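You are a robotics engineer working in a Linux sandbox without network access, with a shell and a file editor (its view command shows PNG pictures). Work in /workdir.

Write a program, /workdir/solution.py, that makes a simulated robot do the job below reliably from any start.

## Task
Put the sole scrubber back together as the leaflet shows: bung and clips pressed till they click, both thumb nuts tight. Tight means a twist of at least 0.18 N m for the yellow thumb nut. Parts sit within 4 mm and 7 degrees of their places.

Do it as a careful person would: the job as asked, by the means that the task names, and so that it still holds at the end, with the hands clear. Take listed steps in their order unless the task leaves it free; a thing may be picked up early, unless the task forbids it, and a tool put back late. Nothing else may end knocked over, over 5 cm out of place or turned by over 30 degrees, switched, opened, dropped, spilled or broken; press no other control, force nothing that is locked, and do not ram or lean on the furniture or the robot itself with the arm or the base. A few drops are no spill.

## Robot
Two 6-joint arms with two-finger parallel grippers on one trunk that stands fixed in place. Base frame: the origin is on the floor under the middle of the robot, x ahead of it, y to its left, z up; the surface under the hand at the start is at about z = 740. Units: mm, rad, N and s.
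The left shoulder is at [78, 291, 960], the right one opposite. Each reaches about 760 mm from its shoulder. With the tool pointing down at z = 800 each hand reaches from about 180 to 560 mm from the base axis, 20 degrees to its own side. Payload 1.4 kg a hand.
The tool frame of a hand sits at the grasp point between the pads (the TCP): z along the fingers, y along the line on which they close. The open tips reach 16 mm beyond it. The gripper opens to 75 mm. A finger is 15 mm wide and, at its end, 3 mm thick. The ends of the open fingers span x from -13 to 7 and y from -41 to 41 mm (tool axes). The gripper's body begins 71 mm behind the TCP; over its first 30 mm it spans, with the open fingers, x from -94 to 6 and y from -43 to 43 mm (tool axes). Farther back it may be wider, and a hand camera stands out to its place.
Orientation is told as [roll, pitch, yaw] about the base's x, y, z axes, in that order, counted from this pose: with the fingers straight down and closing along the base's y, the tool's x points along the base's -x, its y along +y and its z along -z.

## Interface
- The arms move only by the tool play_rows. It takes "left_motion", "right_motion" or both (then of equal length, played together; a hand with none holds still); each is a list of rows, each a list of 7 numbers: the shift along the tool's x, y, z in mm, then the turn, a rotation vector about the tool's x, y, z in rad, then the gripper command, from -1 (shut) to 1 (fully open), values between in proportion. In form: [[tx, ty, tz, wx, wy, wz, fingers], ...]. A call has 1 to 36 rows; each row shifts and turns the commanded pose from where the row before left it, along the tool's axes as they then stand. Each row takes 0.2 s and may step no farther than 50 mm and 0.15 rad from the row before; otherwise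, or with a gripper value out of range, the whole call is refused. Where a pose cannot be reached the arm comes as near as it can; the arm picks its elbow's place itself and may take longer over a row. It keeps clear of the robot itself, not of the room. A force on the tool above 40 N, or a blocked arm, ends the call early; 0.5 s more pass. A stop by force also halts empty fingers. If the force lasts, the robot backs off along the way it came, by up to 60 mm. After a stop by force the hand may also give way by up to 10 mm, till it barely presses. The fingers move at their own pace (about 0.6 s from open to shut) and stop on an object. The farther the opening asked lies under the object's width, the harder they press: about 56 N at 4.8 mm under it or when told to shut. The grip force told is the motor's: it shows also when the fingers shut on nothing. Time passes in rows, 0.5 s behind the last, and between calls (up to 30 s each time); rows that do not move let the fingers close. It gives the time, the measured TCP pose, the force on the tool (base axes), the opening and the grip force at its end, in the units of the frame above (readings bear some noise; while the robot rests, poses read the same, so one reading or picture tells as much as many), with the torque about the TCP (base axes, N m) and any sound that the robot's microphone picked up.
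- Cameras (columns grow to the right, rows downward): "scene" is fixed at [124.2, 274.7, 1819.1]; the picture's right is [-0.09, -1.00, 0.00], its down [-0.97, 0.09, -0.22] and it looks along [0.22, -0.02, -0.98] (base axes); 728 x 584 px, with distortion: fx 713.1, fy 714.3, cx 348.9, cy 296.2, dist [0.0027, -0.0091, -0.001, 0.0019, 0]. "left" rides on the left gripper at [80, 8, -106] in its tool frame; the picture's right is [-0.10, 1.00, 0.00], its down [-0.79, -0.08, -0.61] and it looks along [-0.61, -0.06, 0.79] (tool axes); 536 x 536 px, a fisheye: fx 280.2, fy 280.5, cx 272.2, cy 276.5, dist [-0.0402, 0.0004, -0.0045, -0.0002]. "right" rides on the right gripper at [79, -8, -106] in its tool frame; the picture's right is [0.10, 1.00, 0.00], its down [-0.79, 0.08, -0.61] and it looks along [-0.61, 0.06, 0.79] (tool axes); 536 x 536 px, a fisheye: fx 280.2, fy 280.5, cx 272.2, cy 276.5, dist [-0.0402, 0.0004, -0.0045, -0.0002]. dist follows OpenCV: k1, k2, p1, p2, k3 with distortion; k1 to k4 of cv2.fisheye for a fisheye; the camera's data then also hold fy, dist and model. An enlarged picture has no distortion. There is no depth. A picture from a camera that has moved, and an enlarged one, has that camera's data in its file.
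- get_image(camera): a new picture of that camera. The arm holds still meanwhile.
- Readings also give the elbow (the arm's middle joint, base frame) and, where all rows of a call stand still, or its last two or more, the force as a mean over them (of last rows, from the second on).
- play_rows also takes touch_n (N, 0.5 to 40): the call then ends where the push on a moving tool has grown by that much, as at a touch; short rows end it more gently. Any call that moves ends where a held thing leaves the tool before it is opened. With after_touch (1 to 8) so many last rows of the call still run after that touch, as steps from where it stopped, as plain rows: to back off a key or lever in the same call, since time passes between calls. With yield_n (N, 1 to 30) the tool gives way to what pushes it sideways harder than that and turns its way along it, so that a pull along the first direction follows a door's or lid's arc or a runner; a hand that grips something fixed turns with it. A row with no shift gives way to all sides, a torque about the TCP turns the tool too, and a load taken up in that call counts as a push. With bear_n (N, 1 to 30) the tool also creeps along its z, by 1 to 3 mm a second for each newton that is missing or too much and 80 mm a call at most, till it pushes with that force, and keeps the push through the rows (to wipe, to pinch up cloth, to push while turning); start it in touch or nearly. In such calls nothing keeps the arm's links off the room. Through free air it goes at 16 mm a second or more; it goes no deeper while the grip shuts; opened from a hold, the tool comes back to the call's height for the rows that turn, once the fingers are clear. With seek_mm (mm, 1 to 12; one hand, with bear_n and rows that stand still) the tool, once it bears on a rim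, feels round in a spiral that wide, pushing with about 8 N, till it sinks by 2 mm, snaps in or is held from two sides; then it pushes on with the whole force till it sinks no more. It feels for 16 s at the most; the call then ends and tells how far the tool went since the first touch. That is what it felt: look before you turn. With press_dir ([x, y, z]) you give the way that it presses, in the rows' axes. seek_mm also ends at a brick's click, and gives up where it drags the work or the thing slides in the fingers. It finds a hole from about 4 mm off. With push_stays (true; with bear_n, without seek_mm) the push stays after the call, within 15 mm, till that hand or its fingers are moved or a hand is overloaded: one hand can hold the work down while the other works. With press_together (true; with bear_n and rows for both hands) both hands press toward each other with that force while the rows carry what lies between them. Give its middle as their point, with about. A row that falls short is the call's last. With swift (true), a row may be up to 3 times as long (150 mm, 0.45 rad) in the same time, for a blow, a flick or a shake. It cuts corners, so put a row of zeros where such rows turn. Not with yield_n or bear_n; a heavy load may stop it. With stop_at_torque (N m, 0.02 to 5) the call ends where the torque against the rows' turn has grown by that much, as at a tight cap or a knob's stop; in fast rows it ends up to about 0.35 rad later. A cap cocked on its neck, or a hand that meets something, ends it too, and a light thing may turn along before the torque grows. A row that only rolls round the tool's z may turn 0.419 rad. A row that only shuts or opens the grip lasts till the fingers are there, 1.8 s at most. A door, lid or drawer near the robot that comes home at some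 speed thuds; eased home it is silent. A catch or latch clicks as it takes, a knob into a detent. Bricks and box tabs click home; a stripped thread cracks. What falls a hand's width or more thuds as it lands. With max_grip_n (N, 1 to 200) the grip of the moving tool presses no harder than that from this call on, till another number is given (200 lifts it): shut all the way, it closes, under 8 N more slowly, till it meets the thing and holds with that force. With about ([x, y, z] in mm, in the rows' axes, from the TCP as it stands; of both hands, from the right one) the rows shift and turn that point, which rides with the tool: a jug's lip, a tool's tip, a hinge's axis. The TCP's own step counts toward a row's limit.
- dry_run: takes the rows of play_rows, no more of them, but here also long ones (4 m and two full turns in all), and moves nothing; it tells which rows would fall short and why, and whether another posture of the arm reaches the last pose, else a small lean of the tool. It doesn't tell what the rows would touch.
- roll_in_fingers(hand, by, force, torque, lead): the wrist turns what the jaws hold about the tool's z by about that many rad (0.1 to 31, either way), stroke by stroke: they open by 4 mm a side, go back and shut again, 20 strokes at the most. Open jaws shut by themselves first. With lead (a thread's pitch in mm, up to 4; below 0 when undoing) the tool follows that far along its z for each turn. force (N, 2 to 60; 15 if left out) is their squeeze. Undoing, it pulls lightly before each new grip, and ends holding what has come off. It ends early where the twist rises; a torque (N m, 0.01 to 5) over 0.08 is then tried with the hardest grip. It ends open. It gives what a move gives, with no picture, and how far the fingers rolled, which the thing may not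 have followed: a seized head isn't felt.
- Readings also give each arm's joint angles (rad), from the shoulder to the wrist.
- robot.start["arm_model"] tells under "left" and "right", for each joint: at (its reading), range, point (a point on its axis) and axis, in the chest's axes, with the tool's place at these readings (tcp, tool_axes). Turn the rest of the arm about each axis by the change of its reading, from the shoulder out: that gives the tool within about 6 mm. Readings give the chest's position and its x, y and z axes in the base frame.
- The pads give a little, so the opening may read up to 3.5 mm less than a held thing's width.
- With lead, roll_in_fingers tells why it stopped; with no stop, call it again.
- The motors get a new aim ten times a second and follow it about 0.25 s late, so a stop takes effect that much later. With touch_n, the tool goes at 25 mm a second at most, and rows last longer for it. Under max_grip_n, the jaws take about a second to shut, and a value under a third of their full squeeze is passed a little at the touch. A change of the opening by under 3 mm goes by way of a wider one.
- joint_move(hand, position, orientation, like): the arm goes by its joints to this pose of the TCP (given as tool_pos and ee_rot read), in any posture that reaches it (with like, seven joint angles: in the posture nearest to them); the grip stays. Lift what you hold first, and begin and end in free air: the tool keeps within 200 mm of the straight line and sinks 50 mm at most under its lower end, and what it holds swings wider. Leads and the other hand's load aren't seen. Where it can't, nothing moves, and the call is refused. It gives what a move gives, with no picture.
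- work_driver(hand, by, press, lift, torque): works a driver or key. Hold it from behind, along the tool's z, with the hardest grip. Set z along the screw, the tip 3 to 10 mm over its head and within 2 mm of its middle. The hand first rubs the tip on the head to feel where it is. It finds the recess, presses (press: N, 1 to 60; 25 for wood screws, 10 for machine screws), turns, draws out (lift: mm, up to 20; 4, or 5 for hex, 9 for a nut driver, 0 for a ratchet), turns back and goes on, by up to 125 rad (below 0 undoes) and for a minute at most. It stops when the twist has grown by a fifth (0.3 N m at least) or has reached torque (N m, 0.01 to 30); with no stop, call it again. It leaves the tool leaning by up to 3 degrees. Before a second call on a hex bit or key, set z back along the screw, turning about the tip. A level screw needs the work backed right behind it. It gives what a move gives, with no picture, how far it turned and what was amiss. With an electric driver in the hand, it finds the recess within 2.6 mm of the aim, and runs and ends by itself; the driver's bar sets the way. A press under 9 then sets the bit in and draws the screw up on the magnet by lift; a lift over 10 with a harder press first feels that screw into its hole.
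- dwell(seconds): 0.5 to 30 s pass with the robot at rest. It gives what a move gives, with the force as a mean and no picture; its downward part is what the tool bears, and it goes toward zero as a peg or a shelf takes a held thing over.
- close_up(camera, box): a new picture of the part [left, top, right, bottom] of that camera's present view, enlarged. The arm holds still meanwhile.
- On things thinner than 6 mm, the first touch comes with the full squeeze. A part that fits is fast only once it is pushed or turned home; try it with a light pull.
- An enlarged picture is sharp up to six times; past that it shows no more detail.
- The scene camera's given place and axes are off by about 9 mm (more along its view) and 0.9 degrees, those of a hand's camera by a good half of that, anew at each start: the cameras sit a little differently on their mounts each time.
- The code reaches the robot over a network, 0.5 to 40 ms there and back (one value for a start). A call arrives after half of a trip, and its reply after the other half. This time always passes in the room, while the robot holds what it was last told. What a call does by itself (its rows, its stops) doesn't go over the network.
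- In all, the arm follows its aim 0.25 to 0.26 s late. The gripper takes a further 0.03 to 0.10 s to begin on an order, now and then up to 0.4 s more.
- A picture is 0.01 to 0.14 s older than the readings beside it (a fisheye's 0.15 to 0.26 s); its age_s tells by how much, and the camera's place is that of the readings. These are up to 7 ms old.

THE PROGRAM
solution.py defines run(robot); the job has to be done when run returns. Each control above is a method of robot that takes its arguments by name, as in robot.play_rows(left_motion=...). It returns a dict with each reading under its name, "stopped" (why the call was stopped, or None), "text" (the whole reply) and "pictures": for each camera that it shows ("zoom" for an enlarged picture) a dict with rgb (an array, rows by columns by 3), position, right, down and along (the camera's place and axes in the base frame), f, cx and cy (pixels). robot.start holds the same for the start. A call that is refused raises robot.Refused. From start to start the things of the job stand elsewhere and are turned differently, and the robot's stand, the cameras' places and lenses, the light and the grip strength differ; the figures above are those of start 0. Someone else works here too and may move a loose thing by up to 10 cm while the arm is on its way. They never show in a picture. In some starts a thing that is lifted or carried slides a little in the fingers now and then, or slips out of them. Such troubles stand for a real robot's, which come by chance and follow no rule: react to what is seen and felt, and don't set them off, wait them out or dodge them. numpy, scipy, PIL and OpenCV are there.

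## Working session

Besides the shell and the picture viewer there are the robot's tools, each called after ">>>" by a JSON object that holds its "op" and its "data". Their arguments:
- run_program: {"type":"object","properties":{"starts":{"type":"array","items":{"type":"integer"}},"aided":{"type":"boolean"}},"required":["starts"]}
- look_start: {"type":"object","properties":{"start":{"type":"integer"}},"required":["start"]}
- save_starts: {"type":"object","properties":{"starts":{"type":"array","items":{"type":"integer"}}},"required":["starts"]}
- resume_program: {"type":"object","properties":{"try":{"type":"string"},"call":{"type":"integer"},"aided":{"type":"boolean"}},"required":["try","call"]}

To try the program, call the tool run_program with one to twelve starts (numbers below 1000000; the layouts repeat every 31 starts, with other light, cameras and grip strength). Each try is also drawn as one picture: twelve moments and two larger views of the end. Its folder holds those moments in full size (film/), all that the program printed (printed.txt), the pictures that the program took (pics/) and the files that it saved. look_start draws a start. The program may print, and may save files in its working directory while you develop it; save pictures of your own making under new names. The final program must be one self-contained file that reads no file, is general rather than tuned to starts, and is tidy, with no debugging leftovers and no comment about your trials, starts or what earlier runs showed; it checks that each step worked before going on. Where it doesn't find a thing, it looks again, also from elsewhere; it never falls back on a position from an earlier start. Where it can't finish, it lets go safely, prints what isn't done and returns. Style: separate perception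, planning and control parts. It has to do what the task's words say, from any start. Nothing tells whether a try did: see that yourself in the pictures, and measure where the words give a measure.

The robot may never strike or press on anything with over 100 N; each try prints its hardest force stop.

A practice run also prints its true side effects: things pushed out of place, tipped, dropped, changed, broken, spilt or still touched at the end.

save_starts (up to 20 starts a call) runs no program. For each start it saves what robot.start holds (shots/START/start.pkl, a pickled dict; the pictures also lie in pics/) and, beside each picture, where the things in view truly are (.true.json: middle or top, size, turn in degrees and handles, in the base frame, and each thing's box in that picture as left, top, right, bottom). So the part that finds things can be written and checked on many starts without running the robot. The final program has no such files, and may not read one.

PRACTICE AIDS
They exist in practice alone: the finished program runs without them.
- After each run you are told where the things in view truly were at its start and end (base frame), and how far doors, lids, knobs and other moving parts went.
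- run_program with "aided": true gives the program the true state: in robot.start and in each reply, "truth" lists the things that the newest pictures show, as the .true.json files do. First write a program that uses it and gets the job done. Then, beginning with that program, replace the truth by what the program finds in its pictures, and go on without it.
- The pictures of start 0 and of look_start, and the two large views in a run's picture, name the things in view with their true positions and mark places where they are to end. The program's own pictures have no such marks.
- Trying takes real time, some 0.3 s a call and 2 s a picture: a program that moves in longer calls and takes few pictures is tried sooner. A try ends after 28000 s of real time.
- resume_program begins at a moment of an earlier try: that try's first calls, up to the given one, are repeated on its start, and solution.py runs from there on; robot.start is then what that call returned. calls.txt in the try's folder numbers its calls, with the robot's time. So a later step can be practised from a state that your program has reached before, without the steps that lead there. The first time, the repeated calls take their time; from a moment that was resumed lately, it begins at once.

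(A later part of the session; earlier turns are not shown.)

```bash
cd /workdir && python3 chk.py; ls; ls src; wc -l src/*; cat build.py
```

```text
unused method View on_level
unused method P persistent_id
unused method P reducer_override
unused method U persistent_load
undefined []
unused ['restore', 'run', 'true_of']
long lines 33 373
__pycache__
ba.py
build.py
bundle.py
chk.py
ck
dev.py
ed1.py
ed2.py
ed3.py
exp
fn.sh
ins.sh
mkck.py
mont.py
notes.txt
nv.sh
nw.sh
pics
pl.sh
runs
shots
solution.py
src
start0
sub.py
t1.py
t10.py
t11.py
t12.py
t13.py
t14.py
t15.py
t16.py
t17.py
t18.py
t19.py
t2.py
t20.py
t21.py
t22.py
t23.py
t24.py
t25.py
t26.py
t27.py
t28.py
t29.py
t3.py
t30.py
t31.py
t32.py
t33.py
t34.py
t35.py
t36.py
t37.py
t38.py
t39.py
t4.py
t40.py
t41.py
t42.py
t43.py
t44.py
t45.py
t46.py
t47.py
t48.py
t49.py
t5.py
t50.py
t51.py
t52.py
t53.py
t54.py
t55.py
t56.py
t57.py
t58.py
t59.py
t6.py
t60.py
t61.py
t62.py
t63.py
t64.py
t65.py
t66.py
t67.py
t68.py
t69.py
t7.py
t70.py
t71.py
t72.py
t73.py
t74.py
t75.py
t76.py
t77.py
t78.py
t79.py
t8.py
t80.py
t81.py
t82.py
t83.py
t84.py
t85.py
t86.py
t87.py
t88.py
t89.py
t9.py
t90.py
t91.py
t92.py
t93.py
t94.py
t95.py
t96.py
tmp
viz.py
a_geom.py
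b_arm.py
c_solids.py
e_track.py
f_models.py
g_calib.py
h_find.py
p_plan.py
r_control.py
s_survey.py
t_handle.py
u_nuts.py
z_main.py
   177 src/a_geom.py
    88 src/b_arm.py
    96 src/c_solids.py
   373 src/e_track.py
   224 src/f_models.py
   133 src/g_calib.py
   322 src/h_find.py
   638 src/p_plan.py
   232 src/r_control.py
   179 src/s_survey.py
   227 src/t_handle.py
    78 src/u_nuts.py
   109 src/z_main.py
  2876 total
"""build.py [exp/main.py]: development build with harness;  build.py final: the plain program."""
import sys,glob,os,re
head=open('/workdir/src/0_head.py').read() if os.path.exists('/workdir/src/0_head.py') else ''
text=head+''.join(open(f).read() for f in sorted(glob.glob('/workdir/src/[a-x]_*.py')))
if sys.argv[1:]==['final']:
    text=''.join(l for l in (text+open('/workdir/src/z_main.py').read()).splitlines(True) if not l.rstrip().endswith('#DEV'))
else:
    if os.path.exists('/workdir/src/z_main.py'): text+=open('/workdir/src/z_main.py').read()
    text+=open('/workdir/exp/harness.py').read()
    text+=open(sys.argv[1]).read() if len(sys.argv)>1 else '\n\nrun = harnessed(run)\n'
open('/workdir/solution.py','w').write(text)
```

```bash
cd /workdir && cat src/z_main.py
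```

```text
# =============================================================================
# The job
# =============================================================================

ATTEMPTS = 16
LOOKS_PER_GRIP = 3


class Job(Fitter):
    """Puts the parts in, one after the other, and copes with what goes wrong."""

    def mount(self, kind):
        """Gets one more part of a kind into its seat, and a nut tight."""
        world, done = self.world, len(self.world.seated)
        world.in_vain.clear()
        for _ in range(ATTEMPTS):
            with self.guarded():
                if len(world.seated) == done:
                    self.advance(kind)
                if len(world.seated) > done and (kind is not NUT or self.tighten(world.seated[-1][1])):
                    return
        raise Unfinished(f"the {kind.name} would not go into its place")

    def advance(self, kind):
        """Takes a part, unless one is held, and brings it to its seat or to a stopover."""
        if not self.held:
            thing, move, self.goal = self.choose(kind)
            (self.shove if isinstance(move, Shove) else self.take)(thing, move)
        if not self.held:
            return
        if self.goal in kind.seats:
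            self.fit_in(self.held, self.goal)
        else:
            self.set_down(self.held, self.goal)

    def choose(self, kind):
        """The thing to take next, how to take it and where to; what lies on the scrubber comes first."""
        world, seats = self.world, self.world.free_seats(kind)
        for thorough in (False, True):
            if thorough or world.lacks(kind):
                self.search_for(kind, thorough)
            options = []
            for thing in world.candidates(kind)[:len(seats)]:
                cost, pick, goal = self.planner(thing).choose(thing, seats)
                note("PLAN", kind.name, thing.middle, "cost %.1f" % cost, pick and (pick.hand, 'shove' if isinstance(pick, Shove) else 'askew' if pick.askew else round(math.degrees(pick.grasp.tilt)), pick.opening), goal and goal.p)  #DEV
                cost += 20 * (world.level_at(thing.middle) <= BOARD_TOP) + 40 * (world.credit(thing) < 0.7)
                options += [(cost, thing, pick, goal)] if pick else []
            if options:
                return min(options, key=cost_of)[1:]
        raise Unfinished(f"no {kind.name} was found where a hand can take it")

    def fit_in(self, held, seat):
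        """Sets a held part into a seat and lets it go; failing that, gives the seat up as its goal."""
        landings = []
        for _ in range(LOOKS_PER_GRIP):
            grip, turned = held.grip, self.bring(held, seat)
            checkpoint("hover", self)  #DEV
            if turned is None:
                break
            if grip.gap(held.grip)[0] > 1.5:
                landings.clear()
            if self.set_in(held, turned, landings):
                self.world.seated.append((held.kind, seat))
                self.let_go(held, hover_height(held.kind, seat))
                self.confirm(self.arms[held.hand], held.kind, turned)
                return
        self.goal = None

    def confirm(self, arm, kind, seat):
        """Looks whether the part that was set in last sits right, and counts it as loose again if it doesn't."""
        sprung = kind.clicks and not arm.latched()
        fit = self.view_seated(arm, kind, seat)
        if fit.share < 0.25 and self.look_from_above(seat(kind.middle)[None]):
            fit = self.view_seated(self.busy, kind, seat)
        distance, angle = kind.gap(seat, fit.pose)
        if sprung or fit.share > 0.45 and (distance > 4 or angle > math.radians(7)):
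            self.world.seated.pop()
            self.world.loose.append(Thing(kind, fit.pose, 0.9))
        elif fit.share < 0.2 and not kind.clicks:
            self.world.seated.pop()
            self.last_seen = seat.p

    def finish(self):
        """Sets down whatever is still held, and takes the hands clear."""
        for _ in range(3):
            with self.guarded():
                if self.held:
                    try:
                        self.set_down(self.held)
                    except Unfinished:
                        self.let_go(self.held, 0)
                for arm in self.arms.values():
                    self.park(arm)
                return


def run(robot):
    job, remaining = Job(robot), [kind for kind in STEPS for _ in kind.seats]
    try:
        job.survey()
        while remaining:
            checkpoint("step", job, remaining)  #DEV
            job.mount(remaining[0])
            remaining.pop(0)
    except (Unfinished, Stopped, robot.Refused) as trouble:
        print(f"Stopped early: {trouble}. Not done: {', '.join(kind.name for kind in remaining)}.")
    job.finish()
```

```bash
cd /workdir && cat src/t_handle.py src/u_nuts.py
```

```text
# =============================================================================
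# Control: taking and setting parts
# =============================================================================

TAPS_PER_LOOK = 4
LIGHT_PUSH = 3.0
CLIP_INSET, CLIP_OUTSET = 2.3, 2.5


def outward_of(kind, seat):
    """The way from a clip's seat to its end plate; no way for other parts."""
    return vec(np.sign(seat.p[0]) * (kind is CLIP), 0, 0)


class Handler(Station):
    """Takes parts from the table and sets them into their seats."""

    def study(self, arm, thing):
        """Looks closely at a loose thing; gives it as it lies now, or None if it is gone."""
        world, kind = self.world, thing.kind
        screens = world.screens() + world.bodies(thing)
        capture = self.look(arm)
        level = max(world.level_at(thing.middle), thing.pose(kind.corners)[:, 2].min() - 4)
        seen = identify([self.calibration.shot(capture).behind(screens)], kind, thing.middle, level, 14)
        note("study", kind.name, round(seen.score, 2), seen.middle - thing.middle)  #DEV
        world.loose.remove(thing)
        if seen.score > 0.6:
            zoom = self.zoom(capture, seen.pose(kind.corners)).behind(screens)
            fit = fit_any_rest(zoom, thing, seen.pose, level)
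            show_part("rest", zoom, kind, fit, seen.pose)  #DEV
            fit.pose.lean > 0.3 and (note("    lean", round(math.degrees(fit.pose.lean)), DEV.get("merits")), tell_truth(self, kind))  #DEV
            if fit.share > 0.27:
                world.loose.append(Thing(kind, fit.pose, SURE))
                return world.loose[-1]
        world.doubted.append(thing)
        self.last_seen = thing.middle
        world.take_in([self.calibration.shot(capture).behind(world.screens())], kind)
        return None

    def approach(self, thing, move):
        """Looks at a thing and takes a hand up to it; gives the thing and the move as they are now, or None for either."""
        arm, skin = self.arms[move.hand], thing.pose(thing.kind.skin[::3])
        eye = move.start(self.calibration.mounts[arm.hand].p)
        hidden = self.planner(thing).share_in_sight(eye, skin) < 0.6 or self.world.credit(thing) < thing.score
        if not (hidden and self.look_from_above(skin, thing=thing)):
            self.travel(arm, move.start, opening=move.opening)
        seen = self.study(self.busy, thing)
        if seen is None or np.linalg.norm(seen.middle - thing.middle) > 20:
            return seen, None
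        planned, move = move, self.planner(seen).move_again(seen, move, seen.middle - thing.middle)
        if not move:
            return seen, None
        if hidden or move.start.gap(planned.start)[1] > 0.3:
            self.travel(arm, move.start, opening=move.opening)
            self.look(arm)
        near, far = move.along(move.way_in)
        arm.asked = move.opening
        arm.glide([far, near])
        arm.settle(near, PAD, 1.2, tries=2)
        arm.glide([move.tool], 5)
        arm.settle(move.tool, PAD, 1.2, tries=2)
        return seen, move

    def shove(self, thing, move):
        """Pushes a thing along the table with the fingers' ends."""
        thing, move = self.approach(thing, move)
        if move:
            thing.pose = thing.pose.shifted(move.shift)
            self.arms[move.hand].glide(move.along(move.way_out), 6)
            note("shoved by", move.shift, "to", thing.middle)  #DEV

    def take(self, thing, pick):
        """Picks a thing up; gives it as Held, or None if it wasn't where it was expected or wasn't caught."""
        thing, pick = self.approach(thing, pick)
        if not pick:
            return None
        arm = self.arms[pick.hand]
        note("at part", pick.tool.inv()(arm.tool.p), np.degrees(pick.tool.gap(arm.tool)[1]).round(2))  #DEV
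        tool, pose = arm.tool, pick.tool @ pick.held.grip
        if pick.tool.gap(tool)[0] < 4:
            arm.grip(0)
            note("gripped", arm.opening, "of", pick.held.width, pick.tool.inv()(arm.tool.p), arm.reply[arm.hand + "_grasp_force"])  #DEV
        excess = arm.opening - pick.held.width
        if not -5 < excess < (5 if pick.askew else 2):
            self.world.in_vain.append(pick.tool)
            arm.grip(pick.opening)
            arm.relax()
            arm.glide(pick.along(pick.way_in))
            return None
        self.world.loose.remove(thing)
        if pick.askew and thing.kind is CLIP and excess > 0:
            pose = min((thing.pose @ Pose(R) for R in thing.kind.alike), key=lambda lying: lying.gap(pose)[1]).toward(pose, 0.3)
        grip = tool.inv() @ pose
        grip = grip.shifted((0, -grip(thing.kind.middle)[1], 0))
        self.held = Held(thing.kind, pick.hand, pick.held.width + max(excess, 0), grip)
        arm.relax()
        arm.glide(pick.along(pick.way_out))
        return self.held

    def inspect(self, held):
        """Looks at the scrubber and at the held part, and tells how far that part lay from where it was thought to."""
        arm, kind = self.arms[held.hand], held.kind
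        capture = self.look(arm, [(kind.body, arm.tool @ held.grip)])
        expected = arm.tool @ held.grip
        zoom = self.zoom(capture, expected(kind.corners)).behind(self.world.screens())
        fit = fit_held(zoom, kind, arm.tool, held.grip)
        show_part("held", zoom, kind, fit, expected, [(SCRUBBER_BODY + [drum(7.4, (-53, -52), centre=(0, WELL_Y))], Pose())])  #DEV
        if fit.share < 0.2:
            return 0.0
        held.grip = arm.tool.inv() @ fit.pose
        distance, angle = kind.gap(expected, fit.pose)
        return distance + 100 * angle

    def bring(self, held, seat):
        """Carries a part over a seat and sees how it lies; gives the seat as it is best turned for that, or None."""
        arm, kind, hover = self.arms[held.hand], held.kind, None
        for _ in range(3):
            turned, cost = self.planner().best_place(held, seat, hover)
            if cost == np.inf:
                return None
            hover = held.tool_for(turned, hover_height(kind, seat))
            self.travel(arm, hover, held.grip(kind.skin))
            if self.inspect(held) < 12:
                return turned
        return None

    def offset(self, held, seat):
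        return self.arms[held.hand].tool(held.grip.p) - seat.p

    def enter_upright(self, held, aim):
        """Lines a held part up just over its opening and lets it a little way in."""
        arm, kind = self.arms[held.hand], held.kind
        arm.glide([held.tool_for(aim, kind.entry + 7)], 8)
        arm.settle(held.tool_for(aim, kind.entry + 3.5), held.grip.p, 0.6, 3, max(kind.shape.size / 2, 50))
        state(self, arm, held, aim, "settled")  #DEV
        arm.feel_along([held.tool_for(aim, min(kind.entry - 8, kind.inside - 4))], 2.5)

    def enter_by_corner(self, held, aim):
        """Dips a corner of a close-fitting plate into its opening, slides it against both walls and levels it there."""
        arm, mouth, half = self.arms[held.hand], aim.shifted(UP * held.kind.entry), held.kind.corners.max(axis=0) * (1, 1, 0)
        ways = []
        for side in grid((-1, 1), (-1, 1), [0]):
            leaning = mouth.turned(np.cross(UP, side * 4 / (half + UP)), mouth.p + side * half)
            poses = [leaning.shifted(side * along + UP * z) for along, z in ((-2.5, 9), (-2.5, 4), (-2.5, -4), (6, -4))]
            ways.append([held.tool_for(pose) for pose in (*poses, mouth.shifted(side * 6 - UP * 12))])
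        over, near, *inward = ways[self.planner().costs(arm.hand, ways, held.width).argmin()]
        arm.glide([over], 8)
        arm.settle(near, held.grip.p, 0.7, 3, 100)
        state(self, arm, held, aim, "settled")  #DEV
        arm.feel_along(inward, 3)

    def press_home(self, held, seat):
        """Presses a part that is in its opening down, a clip along its end plate, and tells whether it went home."""
        arm, kind, outward = self.arms[held.hand], held.kind, outward_of(held.kind, seat)
        aim = seat.shifted(CLIP_OUTSET * outward)
        way = [held.tool_for(aim, self.offset(held, seat)[2])] if outward.any() else []
        with contextlib.suppress(Stopped):
            for force in (LIGHT_PUSH, *kind.forces):
                arm.push([*way, held.tool_for(aim)], held.grip.p, 1.5 * outward - force * UP)
                state(self, arm, held, seat, f"pressed {force:.0f}")  #DEV
                way, height = [], self.offset(held, seat)[2]
                if (arm.latched() if kind.clicks else height < 3) or (force > 20 and height > 3):
                    break
        return arm.latched() if kind.clicks else self.offset(held, seat)[2] < min(kind.inside, 12)

    def set_in(self, held, seat, landings):
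        """Feels for a seat's opening and takes a part home; notes where it landed in vain, and tells whether it is home."""
        arm, kind = self.arms[held.hand], held.kind
        middle, drift = seat.shifted(-CLIP_INSET * outward_of(kind, seat)), np.zeros(3)
        arm.sounds.clear()
        for _ in range(TAPS_PER_LOOK):
            aim = middle.shifted(next_tap(kind, landings) - drift)
            (self.enter_by_corner if kind is SIEVE else self.enter_upright)(held, aim)
            state(self, arm, held, seat, "entered")  #DEV
            landing = self.offset(held, middle)
            if landing[2] < kind.inside and np.linalg.norm(landing[:2]) < 14 and self.press_home(held, seat):
                return True
            if kind is not SIEVE:
                drift = (drift + np.clip(landing + middle.p - aim.p, -2, 2) * (1, 1, 0)) / 2
            landings.append(aim.p - middle.p if kind is SIEVE else landing)
            arm.relax()
            if kind.clicks and arm.latched():
                return True
            arm.feel_along([arm.tool.shifted(UP * (kind.entry + 8 - self.offset(held, seat)[2]))], 6)
            if landing[2] < kind.inside < kind.entry:
                break
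        arm.glide([held.tool_for(seat, hover_height(kind, seat))])
        return False

    def let_go(self, held, rise):
        arm = self.arms[held.hand]
        arm.relax(arm.bend_for(held.grip.p, -LIGHT_PUSH * UP * held.kind.clicks))
        arm.grip(self.planner().release_opening(held, arm.tool))
        self.held = None
        arm.glide([arm.tool.shifted(UP * rise)])

    def set_down(self, held, rest=None):
        """Sets a held part down on the table, to rest in a given pose if the grip allows that or else in the best one."""
        arm, kind, pose = self.arms[held.hand], held.kind, None
        for _ in range(3):
            pose = rest and self.planner().best_landing(held, rest)
            if pose is None:
                rest = self.planner().best_stopover([(0.0, held)], self.world.free_seats(kind))[2]
                pose = rest and self.planner().best_landing(held, rest)
            if pose is None:
                raise Unfinished(f"there is no room to set the {kind.name} down")
            self.travel(arm, held.tool_for(pose, STOPOVER_HEIGHT), held.grip(kind.skin))
            if self.inspect(held) < 12:
                break
        arm.glide([held.tool_for(pose, 10)])
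        arm.settle(held.tool_for(pose, 6), held.grip.p, 1.5, tries=2)
        arm.feel_along([held.tool_for(pose, -5)], 2.5)
        state(self, arm, held, pose, "set down, lean %.0f for %.0f" % (math.degrees(pose.lean), math.degrees(rest.lean)))  #DEV
        self.world.loose.append(Thing(kind, rest, 0.9))
        self.let_go(held, STOPOVER_HEIGHT + 10)

    def view_seated(self, arm, kind, seat):
        """A fit of a part that should sit in a seat, from where the hand stands."""
        capture = self.look(arm, [(kind.body, seat)])
        others = [(solids, pose) for solids, pose in self.world.screens() if solids is not kind.body]
        zoom = self.zoom(capture, seat(kind.corners)).behind(others)
        fit = fit_seated(zoom, kind, seat)
        show_part("done", zoom, kind, fit, seat)  #DEV
        tell_truth(self, kind)  #DEV
        return fit


# =============================================================================
# Control: thumb nuts
# =============================================================================

THREAD_PITCH = 1.15
RUNNING_GRIP, RUNNING_TORQUE = 22, 0.13
TIGHT_TWIST, TWIST_STEP, TWIST_STEPS = 0.42, math.radians(4), 14
MOST_TURNS = 9


class Fitter(Handler):
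    """Runs the thumb nuts down their studs, by strokes about the vertical, and twists them tight."""

    def tighten(self, seat):
        """Tells whether it got the nut on a seat down and tight; counts a nut that isn't there as lost."""
        home = seat.shifted(-THREAD_LENGTH * UP)
        cost, hand, stroke = self.planner().best_stroke(home)
        if hand is None:
            raise Unfinished("no hand has room to turn the thumb nut")
        note("STROKES", hand, len(stroke), round(cost, 1), "tilt", 180 - np.degrees(stroke[0].lean).round())  #DEV
        arm = self.arms[hand]
        self.travel(arm, backed_off(stroke[0]).shifted(UP * THREAD_LENGTH), opening=STROKE_OPENING)
        fit = self.view_seated(arm, NUT, home.toward(seat, 0.5))
        checkpoint("nut", self, seat)  #DEV
        height = np.clip(fit.pose.p[2] - home.p[2] - 2, 0, 5) if fit.share > 0.4 else 3.0
        arm.glide([stroke[0].shifted(UP * height)], 5)
        tight = self.run_down(arm, stroke, height)
        arm.relax()
        lost = arm.opening < 10
        arm.grip(STROKE_OPENING)
        arm.glide([backed_off(arm.tool)], 8)
        fit = self.view_seated(arm, NUT, home)
        if lost and fit.share < 0.4:
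            self.world.seated.pop()
            self.last_seen = seat.p
        return tight and not (fit.share > 0.6 and NUT.gap(home, fit.pose)[0] > 4)

    def run_down(self, arm, stroke, height):
        """Turns a nut from some height over its home until it is tight, and tells whether it got so."""
        angle, free_twists = STROKE_STEP * (len(stroke) - 1), [0.08]
        for _ in range(math.ceil(MOST_TURNS * 2 * math.pi / angle)):
            tools = [tool.shifted(UP * height) for tool in stroke]
            self.open_and_return(arm, tools)
            ran = arm.wind(arm.joints_for(tools[1:]), RUNNING_GRIP, RUNNING_TORQUE)
            log_stroke(self, arm, tools[-1], "ran" if ran else "STUCK")  #DEV
            height = max(height - THREAD_PITCH * tools[0].gap(arm.tool)[1] / (2 * math.pi), 0)
            if ran and arm.opening < 10:
                return False
            if ran:
                free_twists.append(arm.twist)
                continue
            self.open_and_return(arm, tools)
            if self.twist_tight(arm, tools, max(np.median(free_twists), 0.08)):
                return True
        return False

    def open_and_return(self, arm, tools):
        """Lets go of the nut and goes back to the first of a stroke's poses."""
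        path = arm.joints_for(tools)
        arm.asked = STROKE_OPENING
        arm.go_freely(path[:max(np.abs(path - arm.joints).sum(axis=1).argmin(), 1)][::-1], wait=1)
        arm.settle(tools[0], PAD, 2.0, tries=2)
        log_stroke(self, arm, tools[0], "  back")  #DEV

    def twist_tight(self, arm, tools, free_twist):
        """Grips a nut hard and twists it step by step; tells whether it came to bear the torque that is wanted."""
        arm.grip(0)
        for count in range(1, min(TWIST_STEPS, int((len(tools) - 1) * STROKE_STEP / TWIST_STEP)) + 1):
            tool = tools[0].turned(-UP * count * TWIST_STEP, tools[0](PAD))
            arm.feel_along([tool], 4)
            lag = math.degrees(rotvec_of(arm.tool.R @ tool.R.T)[2])
            log_stroke(self, arm, tool, f"twist {count}")  #DEV
            if lag > 6 or lag > 2.5 and arm.twist - free_twist > TIGHT_TWIST:
                return True
        arm.relax()
        return False
```

```bash
cd /workdir && cat src/f_models.py; cat exp/harness.py
```

```text
# =============================================================================
# What the things look like
#
# The work frame lies in the middle of the scrubber's top face, with x toward the soap ring and y toward the studs.
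# A part's frame lies in the middle of its underside, the roller's in the middle of its axle.
# =============================================================================


@dataclass(frozen=True)
class Colour:
    """A hue in degrees with its width and usual chroma.

    Without a hue it is darkness below the brightness `strength`, with chroma counting `width` times as brightness.
    """
    hue: float
    width: float
    strength: float


RED, ORANGE, YELLOW = Colour(3, 10, 0.75), Colour(21, 7, 0.85), Colour(45, 7, 0.85)
GREEN, TEAL, BLUE = Colour(155, 12, 0.3), Colour(186, 18, 0.38), Colour(223, 14, 0.25)
WOOD = Colour(33, 7, 0.5)
DARK, BLACK, DULL = Colour(None, 0, 0.75), Colour(None, 1.5, 0.75), Colour(None, 0, 1.6)
ANY = math.nan

TABLE = -72.0
TABLE_HEIGHT = 740.0
BOARD_TOP = TABLE + 9
WELL_Y = -39.0
STUDS = ((-85.0, 50.25), (85.0, 50.25))
STUD_TOP = 72.0
THREAD_LENGTH = 7.0
RING = (113.05, -51.55)
BUTTON = (-113.05, -54.65)
WIDE_OPEN = 75.0

# A finger from tip to root: tool z, x of its back edge, and its inner and outer face's distance from the pad.
FINGER = ((16, -6, 0, 2.5), (0, -20, 0.6, 4.8), (-13, -32, 1, 7.7), (-32, -55, 4, 15), (-45, -80, 5.4, 20.7))
ROLL_AXIS = vec(-44, 0, 0)
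PAD = vec(0, 0, 9)


@functools.lru_cache(maxsize=None)
def finger_solids(opening):
    return [Solid([(x, side * (opening / 2 + y), z) for z, back, *faces in pair for x in (7, back) for y in faces], 1, 1)
            for side in (-1, 1) for pair in zip(FINGER, FINGER[1:])]


@functools.lru_cache(maxsize=None)
def palm_solids(opening):
    carriers = [block((-98, 9), (side * (opening / 2 - 1), side * (opening / 2 + 29)), (-58, -45)) for side in (-1, 1)]
    return carriers + [block((-96, 8), (-45, 45), (-86, -57)), drum(29, (-200, -86), centre=ROLL_AXIS[:2])]


def gripper_solids(opening):
    return finger_solids(round(opening)) + palm_solids(round(opening))


LEFT_CAMERA = [block(*[(-12, 12)] * 3).placed(Pose(turn((0, -0.66, 0)), (88, 8, -118))), block((-15, 80), (-7, 13), (-128, -112))]
ROLL_MOTOR = block((-141, -70), (-30, 30), (-205, -135))
TRUNK = [block((-75, 152), (-428, 428), (800, 852))] + [drum(48, (852, 1010), centre=(60, y)) for y in (-300, 300)]


def housing(*shades):
    return [block((-137.6, -56), (-87.8, 87.8), (-60, -0.55), *shades),
            block((56, 137.6), (-87.8, 87.8), (-60, -0.55), *shades),
            block((-56, 56), (-87.8, -77.75), (-60, -0.55), *shades),
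            block((-56, 56), (0.4, 87.8), (-60, -0.55), *shades)]


SCRUBBER = Shape(TEAL, [
    *housing(1, 0.55),
    block((-138.6, 138.6), (-88.8, 88.8), (TABLE, -60), 0, 0),
    block((-56, 56), (-77.75, 0.4), (-60, -26)),
    *(block((-39.7, 39.7), (y - 2.05, y + 2.05), (0, 1.7), 0, 0) for y in 17.05 + 16 * np.arange(4)),
    drum(8.7, (0, 4.1), 0, 0, centre=BUTTON),
    drum(21.2, (0, 20.2), 0, 0, centre=RING),
    drum(17.2, (19.2, 20.5), centre=RING),
    *(drum(13.1, (0, 4), 0, ANY, centre=stud) for stud in STUDS),
    *(drum(6, (0, 76), centre=stud) for stud in STUDS),
    *(block((side * 58, side * 82), (-51, -25), (0, 22)) for side in (-1, 1))])

SCRUBBER_BODY = [
    *housing(),
    block((-139, 139), (-89, 89), (TABLE, -52)),
    block((-160, 160), (-13, 13), (TABLE, TABLE + 7)),
    block((-40, 40), (15, 67), (0, 2)),
    drum(12, (0, 7), centre=BUTTON),
    drum(21.2, (0, 20.2), centre=RING),
    *(drum(13.1, (0, 4), centre=stud) for stud in STUDS),
    *(drum(4.75, (0, STUD_TOP), centre=stud) for stud in STUDS),
    *(block((side * x[0], side * x[1]), (WELL_Y - y, WELL_Y + y), z) for side in (-1, 1)
      for x, y, z in (((50, 56), 39, (-52, -35)), ((60, 72), 10, (0, 18)), ((76, 79), 11.5, (0, 15))))]

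# The leaflet's frame lies under the middle of its lower edge. Each drawing: middle, half size and darkness.
SHEET = Pose(turn((math.radians(69), 0, 0)), (0, 3, 8))
DRAWINGS = ((-152, 221, 40, 26, 1), (-51, 216, 49, 27, 0.6), (50, 216, 46, 27, 0.6), (151, 214, 36, 24, 0.7),
            (-151, 127, 36, 24, 0.6), (-50, 124, 32, 21, 0.6), (50, 124, 32, 21, 0.6), (151, 126, 36, 23, 0.6),
            (-100, 47, 43, 28, 1), (102, 45, 53, 33, 1), (-80, 278, 118, 9, 0.6))
LEAFLET_BODY = Solid([(x, y, z) for x in (-214, 214) for y, z in ((-2, 0), (106, 290), (147, 290), (147, 0))])

# The scrubber is screwed to its table, which stands against a wall with a rail.
TABLE_TOP = (-520, 432), (-222, 280)
WALL = [block((-1500, 1500), (280, 500), (TABLE, 1200)), block((-1500, 1500), (195, 280), (260, 340))]

ON_SIDE = turn((0, math.pi / 2, 0))
ON_BACK = turn((math.pi / 2, 0, 0))
ON_HEAD = turn((math.pi, 0, 0))
ROUND = [turn_z(angle) for angle in np.arange(24) * math.pi / 12]
TWO_WAYS = [np.eye(3), turn_z(math.pi)]


@dataclass(eq=False)
class Hold:
    """A way to grip a part: the tool's yaw on it, its width there, and the face that the pads can take.

    The face is a span across and a span of height. The fingertips go down to `tips`; without that, the hold is only
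    good for fetching the part.
    """
    yaw: float
    width: float
    across: tuple
    height: tuple
    tips: float = None
    cost: float = 0.0


@dataclass(eq=False)
class Kind:
    """A sort of thing: its looks and body, the turns that leave it alike, the ways it can rest, and its seats.

    It first meets the scrubber at `entry` above a seat, finds its opening if it is off by less than `play` along x
    and y, and may be pressed on with growing `forces` once it is lower than `inside`.
    """
    name: str
    shape: Shape
    body: list
    alike: list
    rests: list
    holds: tuple = ()
    seats: tuple = ()
    entry: float = 0.0
    inside: float = 0.0
    play: tuple = (1.0, 1.0)
    forces: tuple = (10,)
    clicks: bool = False

    def __post_init__(self):
        self.corners = np.vstack([solid.corners for solid in self.body])
        self.skin = np.vstack([solid.skin(6) for solid in self.body])
        self.middle = (self.corners.min(axis=0) + self.corners.max(axis=0)) / 2
        self.telling = vec(1, 1, 0) if self.alike is ROUND else vec(0, 1, 1) if len(self.alike) > 2 else np.ones(3)

    def resting(self, R, x, y, level):
        """Its pose when turned by R, with its middle over x, y and its lowest point on a level."""
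        middle = R @ self.middle
        return Pose(R, (x - middle[0], y - middle[1], level - (self.corners @ R[2]).min()))

    def tumbled(self, pose):
        """By how many quarter turns a pose is off standing."""
        return round(2 * pose.lean / math.pi) if len(self.rests) > 1 else 0

    def gap(self, pose, other):
        """Distance and angle between two near poses, leaving out any spin that doesn't show."""
        angles = rotvec_of(pose.R.T @ other.R) * self.telling
        return np.linalg.norm(pose(self.middle) - other(self.middle)), np.linalg.norm(angles)


def bung():
    solids = [drum(11, (6.8, 20.8), 1, 0.6), drum(11, (20.8, 22), 1, 0.7, top_radius=9.7), drum(6.5, (0, 6.8), 0.6, 0.6)]
    return Kind("drain bung", Shape(RED, solids, True), solids, ROUND, [np.eye(3), ON_SIDE, ON_HEAD],
                holds=(Hold(0, 22, (0, 0), (8, 21), 11),), seats=(upright(0, WELL_Y, -59),), entry=7, inside=12, play=(1, 1), forces=(26, 32), clicks=True)


def sieve():
    solids = [block((-55, 55), (-38, 38), (0, 2)), block((-3, 3), (-15, 15), (2, 16))]
    dots = grid([-5, -4, -3, -2, -1, 1, 2, 3, 4, 5], range(-3, 4), [0]) * 9.17 + (0, 0, 2)
    return Kind("sieve", Dots(DULL, solids, dots, 2.3), solids, TWO_WAYS, [np.eye(3)],
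                holds=(Hold(math.pi / 2, 6, (-11, 11), (3, 15), 5),), seats=(upright(0, WELL_Y, -35),), entry=35, inside=29, play=(2.5, 2.5))


def roller():
    bristles = Solid(np.vstack([shaft(23.6, (-46, 46)).corners, shaft(21, (-50, 50)).corners]), 1, 1, fuzz=1.0)
    solids = [bristles, shaft(14, (-51, 51), 1, 1), shaft(4, (-74, -51), 0, 0), shaft(4, (51, 74), 0, 0)]
    alike = [flip @ turn((angle, 0, 0)) for flip in TWO_WAYS for angle in np.arange(24) * math.pi / 12]
    return Kind("roller brush", Shape(BLUE, solids, True), [shaft(23, (-50.5, 50.5)), shaft(4, (-74.5, 74.5))], alike, [np.eye(3)],
                holds=(Hold(0, 47, (-40, 40), (0, 0), -8), Hold(0, 8, (54, 70), (0, 0), cost=0.5)), seats=(upright(0, WELL_Y, 8),), entry=14, inside=8, play=(1.5, 1.8))


def clip():
    bridge = (-8.6, 8.6), (-14, 14), (18.4, 27.1)
    legs = [block((-8.5, 8.5), (side * 10.15, side * 13.9), (0, 19.6), 0.7, 0.8) for side in (-1, 1)]
    return Kind("axle clip", Shape(ORANGE, [rounded(*bridge, 1.25, 1, 0.8), *legs], True), [block(*bridge), *legs], TWO_WAYS,
                [np.eye(3), ON_SIDE, ON_BACK, ON_HEAD],
                holds=(Hold(0, 28, (-4, 4), (3, 25), 11), Hold(math.pi / 2, 17, (-7, 7), (19, 26), 17.5, 0.3)),
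                seats=(upright(-66, WELL_Y, 0), upright(66, WELL_Y, 0)), entry=18, inside=11, play=(3, 0.9), forces=(12, 24, 32), clicks=True)


def brush():
    bristles = Solid(np.vstack([drum(27.8, (7, 48)).corners, drum(25, (3, 52)).corners]), 1, 1, fuzz=1.0)
    solids = [drum(16, (50, 55), 0, 0.5), drum(5.25, (54.5, 55.05), 0.6, 0.6), bristles]
    return Kind("side brush", Shape(BLACK, solids, edge_colour=DULL), [drum(28, (3, 52)), drum(16, (0, 55))], ROUND,
                [np.eye(3), ON_SIDE],
                holds=(Hold(0, 55, (0, 0), (12, 45), 28), Hold(0, 55, (0, 0), (12, 45), 14, 0.1)), seats=tuple(upright(*stud, 4) for stud in STUDS),
                entry=68, inside=61, play=(1.2, 1.2))


def nut():
    solids = [drum(15, (5, 16), 1, 0.6), drum(4.3, (-0.05, 16.05), 0.25, 0.25), drum(9, (0, 5), 0.6, 0.6)]
    return Kind("thumb nut", Shape(YELLOW, solids, True), solids, ROUND, [np.eye(3), ON_SIDE, ON_HEAD],
                holds=(Hold(0, 30, (0, 0), (6, 15), 4.5),), seats=tuple(upright(*stud, 66) for stud in STUDS), entry=6, inside=3.5, play=(0.8, 0.8))


def bottle():
    solids = [drum(17, (0, 3.6), 0.7, 0.7), drum(17.1, (3.6, 57.2), 0.3, 0.3), drum(17, (57.2, 59), 1, 1),
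              drum(17, (59, 70.2), 1, 1, top_radius=11.3), drum(11.3, (70.2, 85), 0.3, 0.3)]
    return Kind("soap bottle", Labelled(GREEN, solids, (3.6, 57.2)), [drum(17, (0, 62)), drum(11.3, (62, 85))], ROUND,
                [np.eye(3), ON_SIDE], holds=(Hold(0, 34, (0, 0), (15, 56), 38), Hold(0, 22.5, (0, 0), (71, 84), 70, 0.3)), seats=(upright(*RING, 0),),
                entry=20, inside=14, play=(1, 1))


STEPS = BUNG, SIEVE, ROLLER, CLIP, BRUSH, NUT, BOTTLE = bung(), sieve(), roller(), clip(), brush(), nut(), bottle()


# ---- development harness ----
import pickle, time, traceback, os, copy
np.set_printoptions(precision=2, suppress=True, linewidth=200)
T0 = time.time()
DEV = dict(robot=None, n=0, images=True)


def note(*a):
    r = DEV["robot"]
    with open("notes.txt", "a") as f:
        print(f"[{r.calls if r else 0:4d} {time.time() - T0:4.0f}s]", *a, file=f)


def _dot(im, p, col, r=14):
    if np.abs(p).max() < 5000:
        cv2.circle(im, tuple(map(int, np.round(p * 16))), r, col, -1, cv2.LINE_AA, 4)


def save_overlay(name, shot, edges=(), wires=()):
    if not DEV["images"]:
        return
    im = shot.view.rgb.copy()
    for solids, pose in wires:
        eye = pose.inv()(shot.eye)
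        P = np.vstack([s.outline(eye, 3 / shot.scale(pose(solids[0].middle)))[0] for s in solids])
        ok = cast(solids, eye, unit(P - eye))[0] > np.linalg.norm(P - eye, axis=1) - 1.0
        for p in shot.view.project(pose(P[ok])):
            _dot(im, p, (255, 0, 255), 8)
    for shape, pose in edges:
        e = shape.match(shot, pose, 3.5)
        for p, w, x, rr in zip(shot.view.project(pose(e.points)), e.weights, e.expected, e.misfit(pose)):
            _dot(im, p, (0, 255, 0) if w > .3 * x and abs(rr) < 1.4 else (255, 0, 0))
    os.makedirs("dbg", exist_ok=True)
    DEV["n"] += 1
    cv2.imwrite(f"dbg/{DEV['robot'].calls:03d}_{DEV['n']:03d}_{name}.jpg", im[:, :, ::-1])


def show_scrubber(station, capture, shot, fit, used):
    note("  base", capture.hand, "share %.2f amount %d" % (fit.share, fit.amount), used, np.degrees(fit.pose.twist[:3]), fit.pose.p,
         "chi %.1f" % station.calibration.last[1] if used else "")
    save_overlay("base", shot, [(SCRUBBER, fit.pose)])


def show_part(name, shot, kind, fit, guess, wires=()):
    d = (guess.inv() @ fit.pose).twist
    note("  " + name, kind.name, "share %.2f amount %d" % (fit.share, fit.amount), np.degrees(guess.R @ d[:3]), guess.R @ d[3:])
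    save_overlay(name, shot, [(kind.shape, fit.pose)], wires)
    keep_shot(name, shot, kind=kind, fit=fit.pose, guess=guess, tool=shot.screens[0][1])


def state(st, arm, held, turned, tag):
    part = arm.tool @ held.grip
    note("   ", tag, "off", part.p - turned.p, "rot", np.degrees(rotvec_of(part.R @ turned.R.T)), "F", arm.reply[arm.hand + "_force"], "M", arm.reply[arm.hand + "_moment"], "open", arm.opening, "short", np.degrees(arm.aim - arm.joints), arm.sounds)


def true_of(word):
    return [{k: t[k] for k in t if k in ("centre", "yaw", "tilt", "foot_top_z", "size")} for t in DEV.get("truth", []) if word in t["name"]]


def show_world(st, shots, kinds=STEPS):
    for k in kinds:
        note(k.name, *[f"{t.middle[:2].round()} yaw {math.degrees(t.pose.yaw):.0f} lean {math.degrees(t.pose.lean):.0f} s {t.score:.2f};" for t in st.world.candidates(k)])
    save_overlay("world", shots[0], wires=st.world.bodies() + ([(st.world.board, Pose())] if st.world.board else []) + st.world.leaflet[:1])


class Recorder:
    """Counts calls and keeps the replies without their pixels."""

    def __init__(self, robot, calls=0):
        self.robot, self.calls, self.log = robot, calls, []
        self.start, self.Refused = robot.start, robot.Refused

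    def __getattr__(self, name):
        def call(**kw):
            if name == "dry_run":
                self.calls += 1
                reply = self.robot.dry_run(**kw)
                self.log.append((self.calls, name, {}, {**reply, "pictures": {}}))
                "short" in reply["text"] and note("SHORT", reply["text"][:260])
                return reply
            self.calls += 1
            try:
                began = time.time()
                reply = getattr(self.robot, name)(**kw)
                reply["real_s"] = time.time() - began
            except self.Refused as e:
                note("REFUSED", name, e)
                raise
            light = {k: v for k, v in reply.items() if k != "pictures"}
            light["pictures"] = {c: {**p, "rgb": cv2.imencode(".png", p["rgb"], [cv2.IMWRITE_PNG_COMPRESSION, 1])[1]} for c, p in reply.get("pictures", {}).items()}
            self.log.append((self.calls, name, kw, light))
            if reply.get("stopped"):
                note("STOPPED", reply["stopped"])
            if reply.get("truth"):
                DEV["truth"] = reply["truth"]
            extra = [l for l in reply["text"].split("\n") if "out of reach" in l or not l.startswith(("left", "right", "time_s", "chest", "stops so", "truth"))]
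            if extra and name not in ("get_image", "close_up"):
                note("TEXT", extra, {k: v for k, v in reply.items() if not k.startswith(("left", "right", "time_s", "chest", "text", "pictures", "stopped", "truth", "real_s"))})
            return reply
        return call

    def save(self):
        pickle.dump(dict(start=self.start, log=self.log), open("log.pkl", "wb"))


def _shared():
    names = {"robot": DEV["robot"]}
    for i, k in enumerate(STEPS):
        names[f"kind{i}"] = k
        names.update({f"seat{i}_{j}": s for j, s in enumerate(k.seats)})
        names.update({f"hold{i}_{j}": s for j, s in enumerate(k.holds)})
    names.update({n: v for n, v in globals().items() if isinstance(v, (type, Solid))})
    return names


def checkpoint(name, *state, quiet=False):
    ids = {id(v): n for n, v in _shared().items()}

    class P(pickle.Pickler):
        def persistent_id(self, obj):
            return ids.get(id(obj))

        def reducer_override(self, obj):
            if id(type(obj)) in ids and not isinstance(obj, type) and type(obj).__module__ == Pose.__module__:
                return object.__new__, (type(obj),), obj.__dict__
            return NotImplemented
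    os.makedirs("ck", exist_ok=True)
    P(open(f"ck/{DEV['robot'].calls:03d}_{name}.pkl", "wb")).dump(state)
    quiet or note("CHECKPOINT", name)


def restore(path):
    names = _shared()

    class U(pickle.Unpickler):
        def persistent_load(self, n):
            return names.get(n)
    return U(open(path, "rb")).load()


def harnessed(body, calls=0):
    def run(robot):
        DEV["robot"] = robot = Recorder(robot, calls)
        try:
            body(robot)
        except Exception:
            note(traceback.format_exc())
            print(traceback.format_exc()[-600:])
        finally:
            robot.save()
            note("end")
    return run


def keep_shot(name, shot, **more):
    """Saves a placed shot for offline work."""
    view = copy.copy(shot.view)
    view.rgb = cv2.imencode(".png", view.rgb, [cv2.IMWRITE_PNG_COMPRESSION, 1])[1]
    checkpoint("shot_" + name, Shot(view, shot.white, shot.screens), more, quiet=True)


BASES = [(452, 192), (376, 47), (358, 447), (484, 36), (396, 56), (472, 200), (480, 316), (505, 177), (468, -20), (412, 64), (524, 84), (476, 4), (404, 192), (456, 312), (520, 44), (448, -308), (400, 324), (532, -92), (532, 28), (472, -112), (376, 156), (408, 140), (468, -108), (477, -36), (460, 96), (504, 60), (464, -336), (444, 216), (524, 152), (432, 108), (416, -48)]


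def layout_of(st):
    return int(np.argmin(np.linalg.norm(np.array(BASES) - st.calibration.state[:2], axis=1)))


def tell_truth(st, kind):
    S = st.calibration.stand()
    for t in DEV.get("truth", []):
        if t["name"].split()[-2:] == kind.name.split()[-2:] or kind is SIEVE and "sieve" in t["name"]:
            note("    TRUE", S(vec(*t["centre"])), "yaw %.0f" % (t["yaw"] + math.degrees(S.yaw)), "tilt", t["tilt"], t["foot_top_z"], {k: v for k, v in t.items() if k not in ("name", "centre", "yaw", "tilt", "foot_top_z", "size", "box", "boxes")})


def log_stroke(st, arm, tool, tag):
    S = st.calibration.stand()
    near = [t for t in DEV.get("truth", []) if "nut" in t["name"] and np.linalg.norm(S(vec(*t["centre"]))[:2] - tool(PAD)[:2]) < 15]
    note("  ", tag, (near[0]["yaw"], near[0]["centre"][2]) if near else "", "lag %.1f" % np.degrees(rotvec_of(arm.tool.R @ tool.R.T))[2], "off", (arm.tool(PAD) - tool(PAD)).round(1),
         "F", vec(*arm.reply[arm.hand + "_force"]).round(), "Mz", arm.twist, "open", arm.opening, "grip", arm.reply[arm.hand + "_grasp_force"], "fr", np.degrees(arm.friction), arm.sounds[-2:])
```

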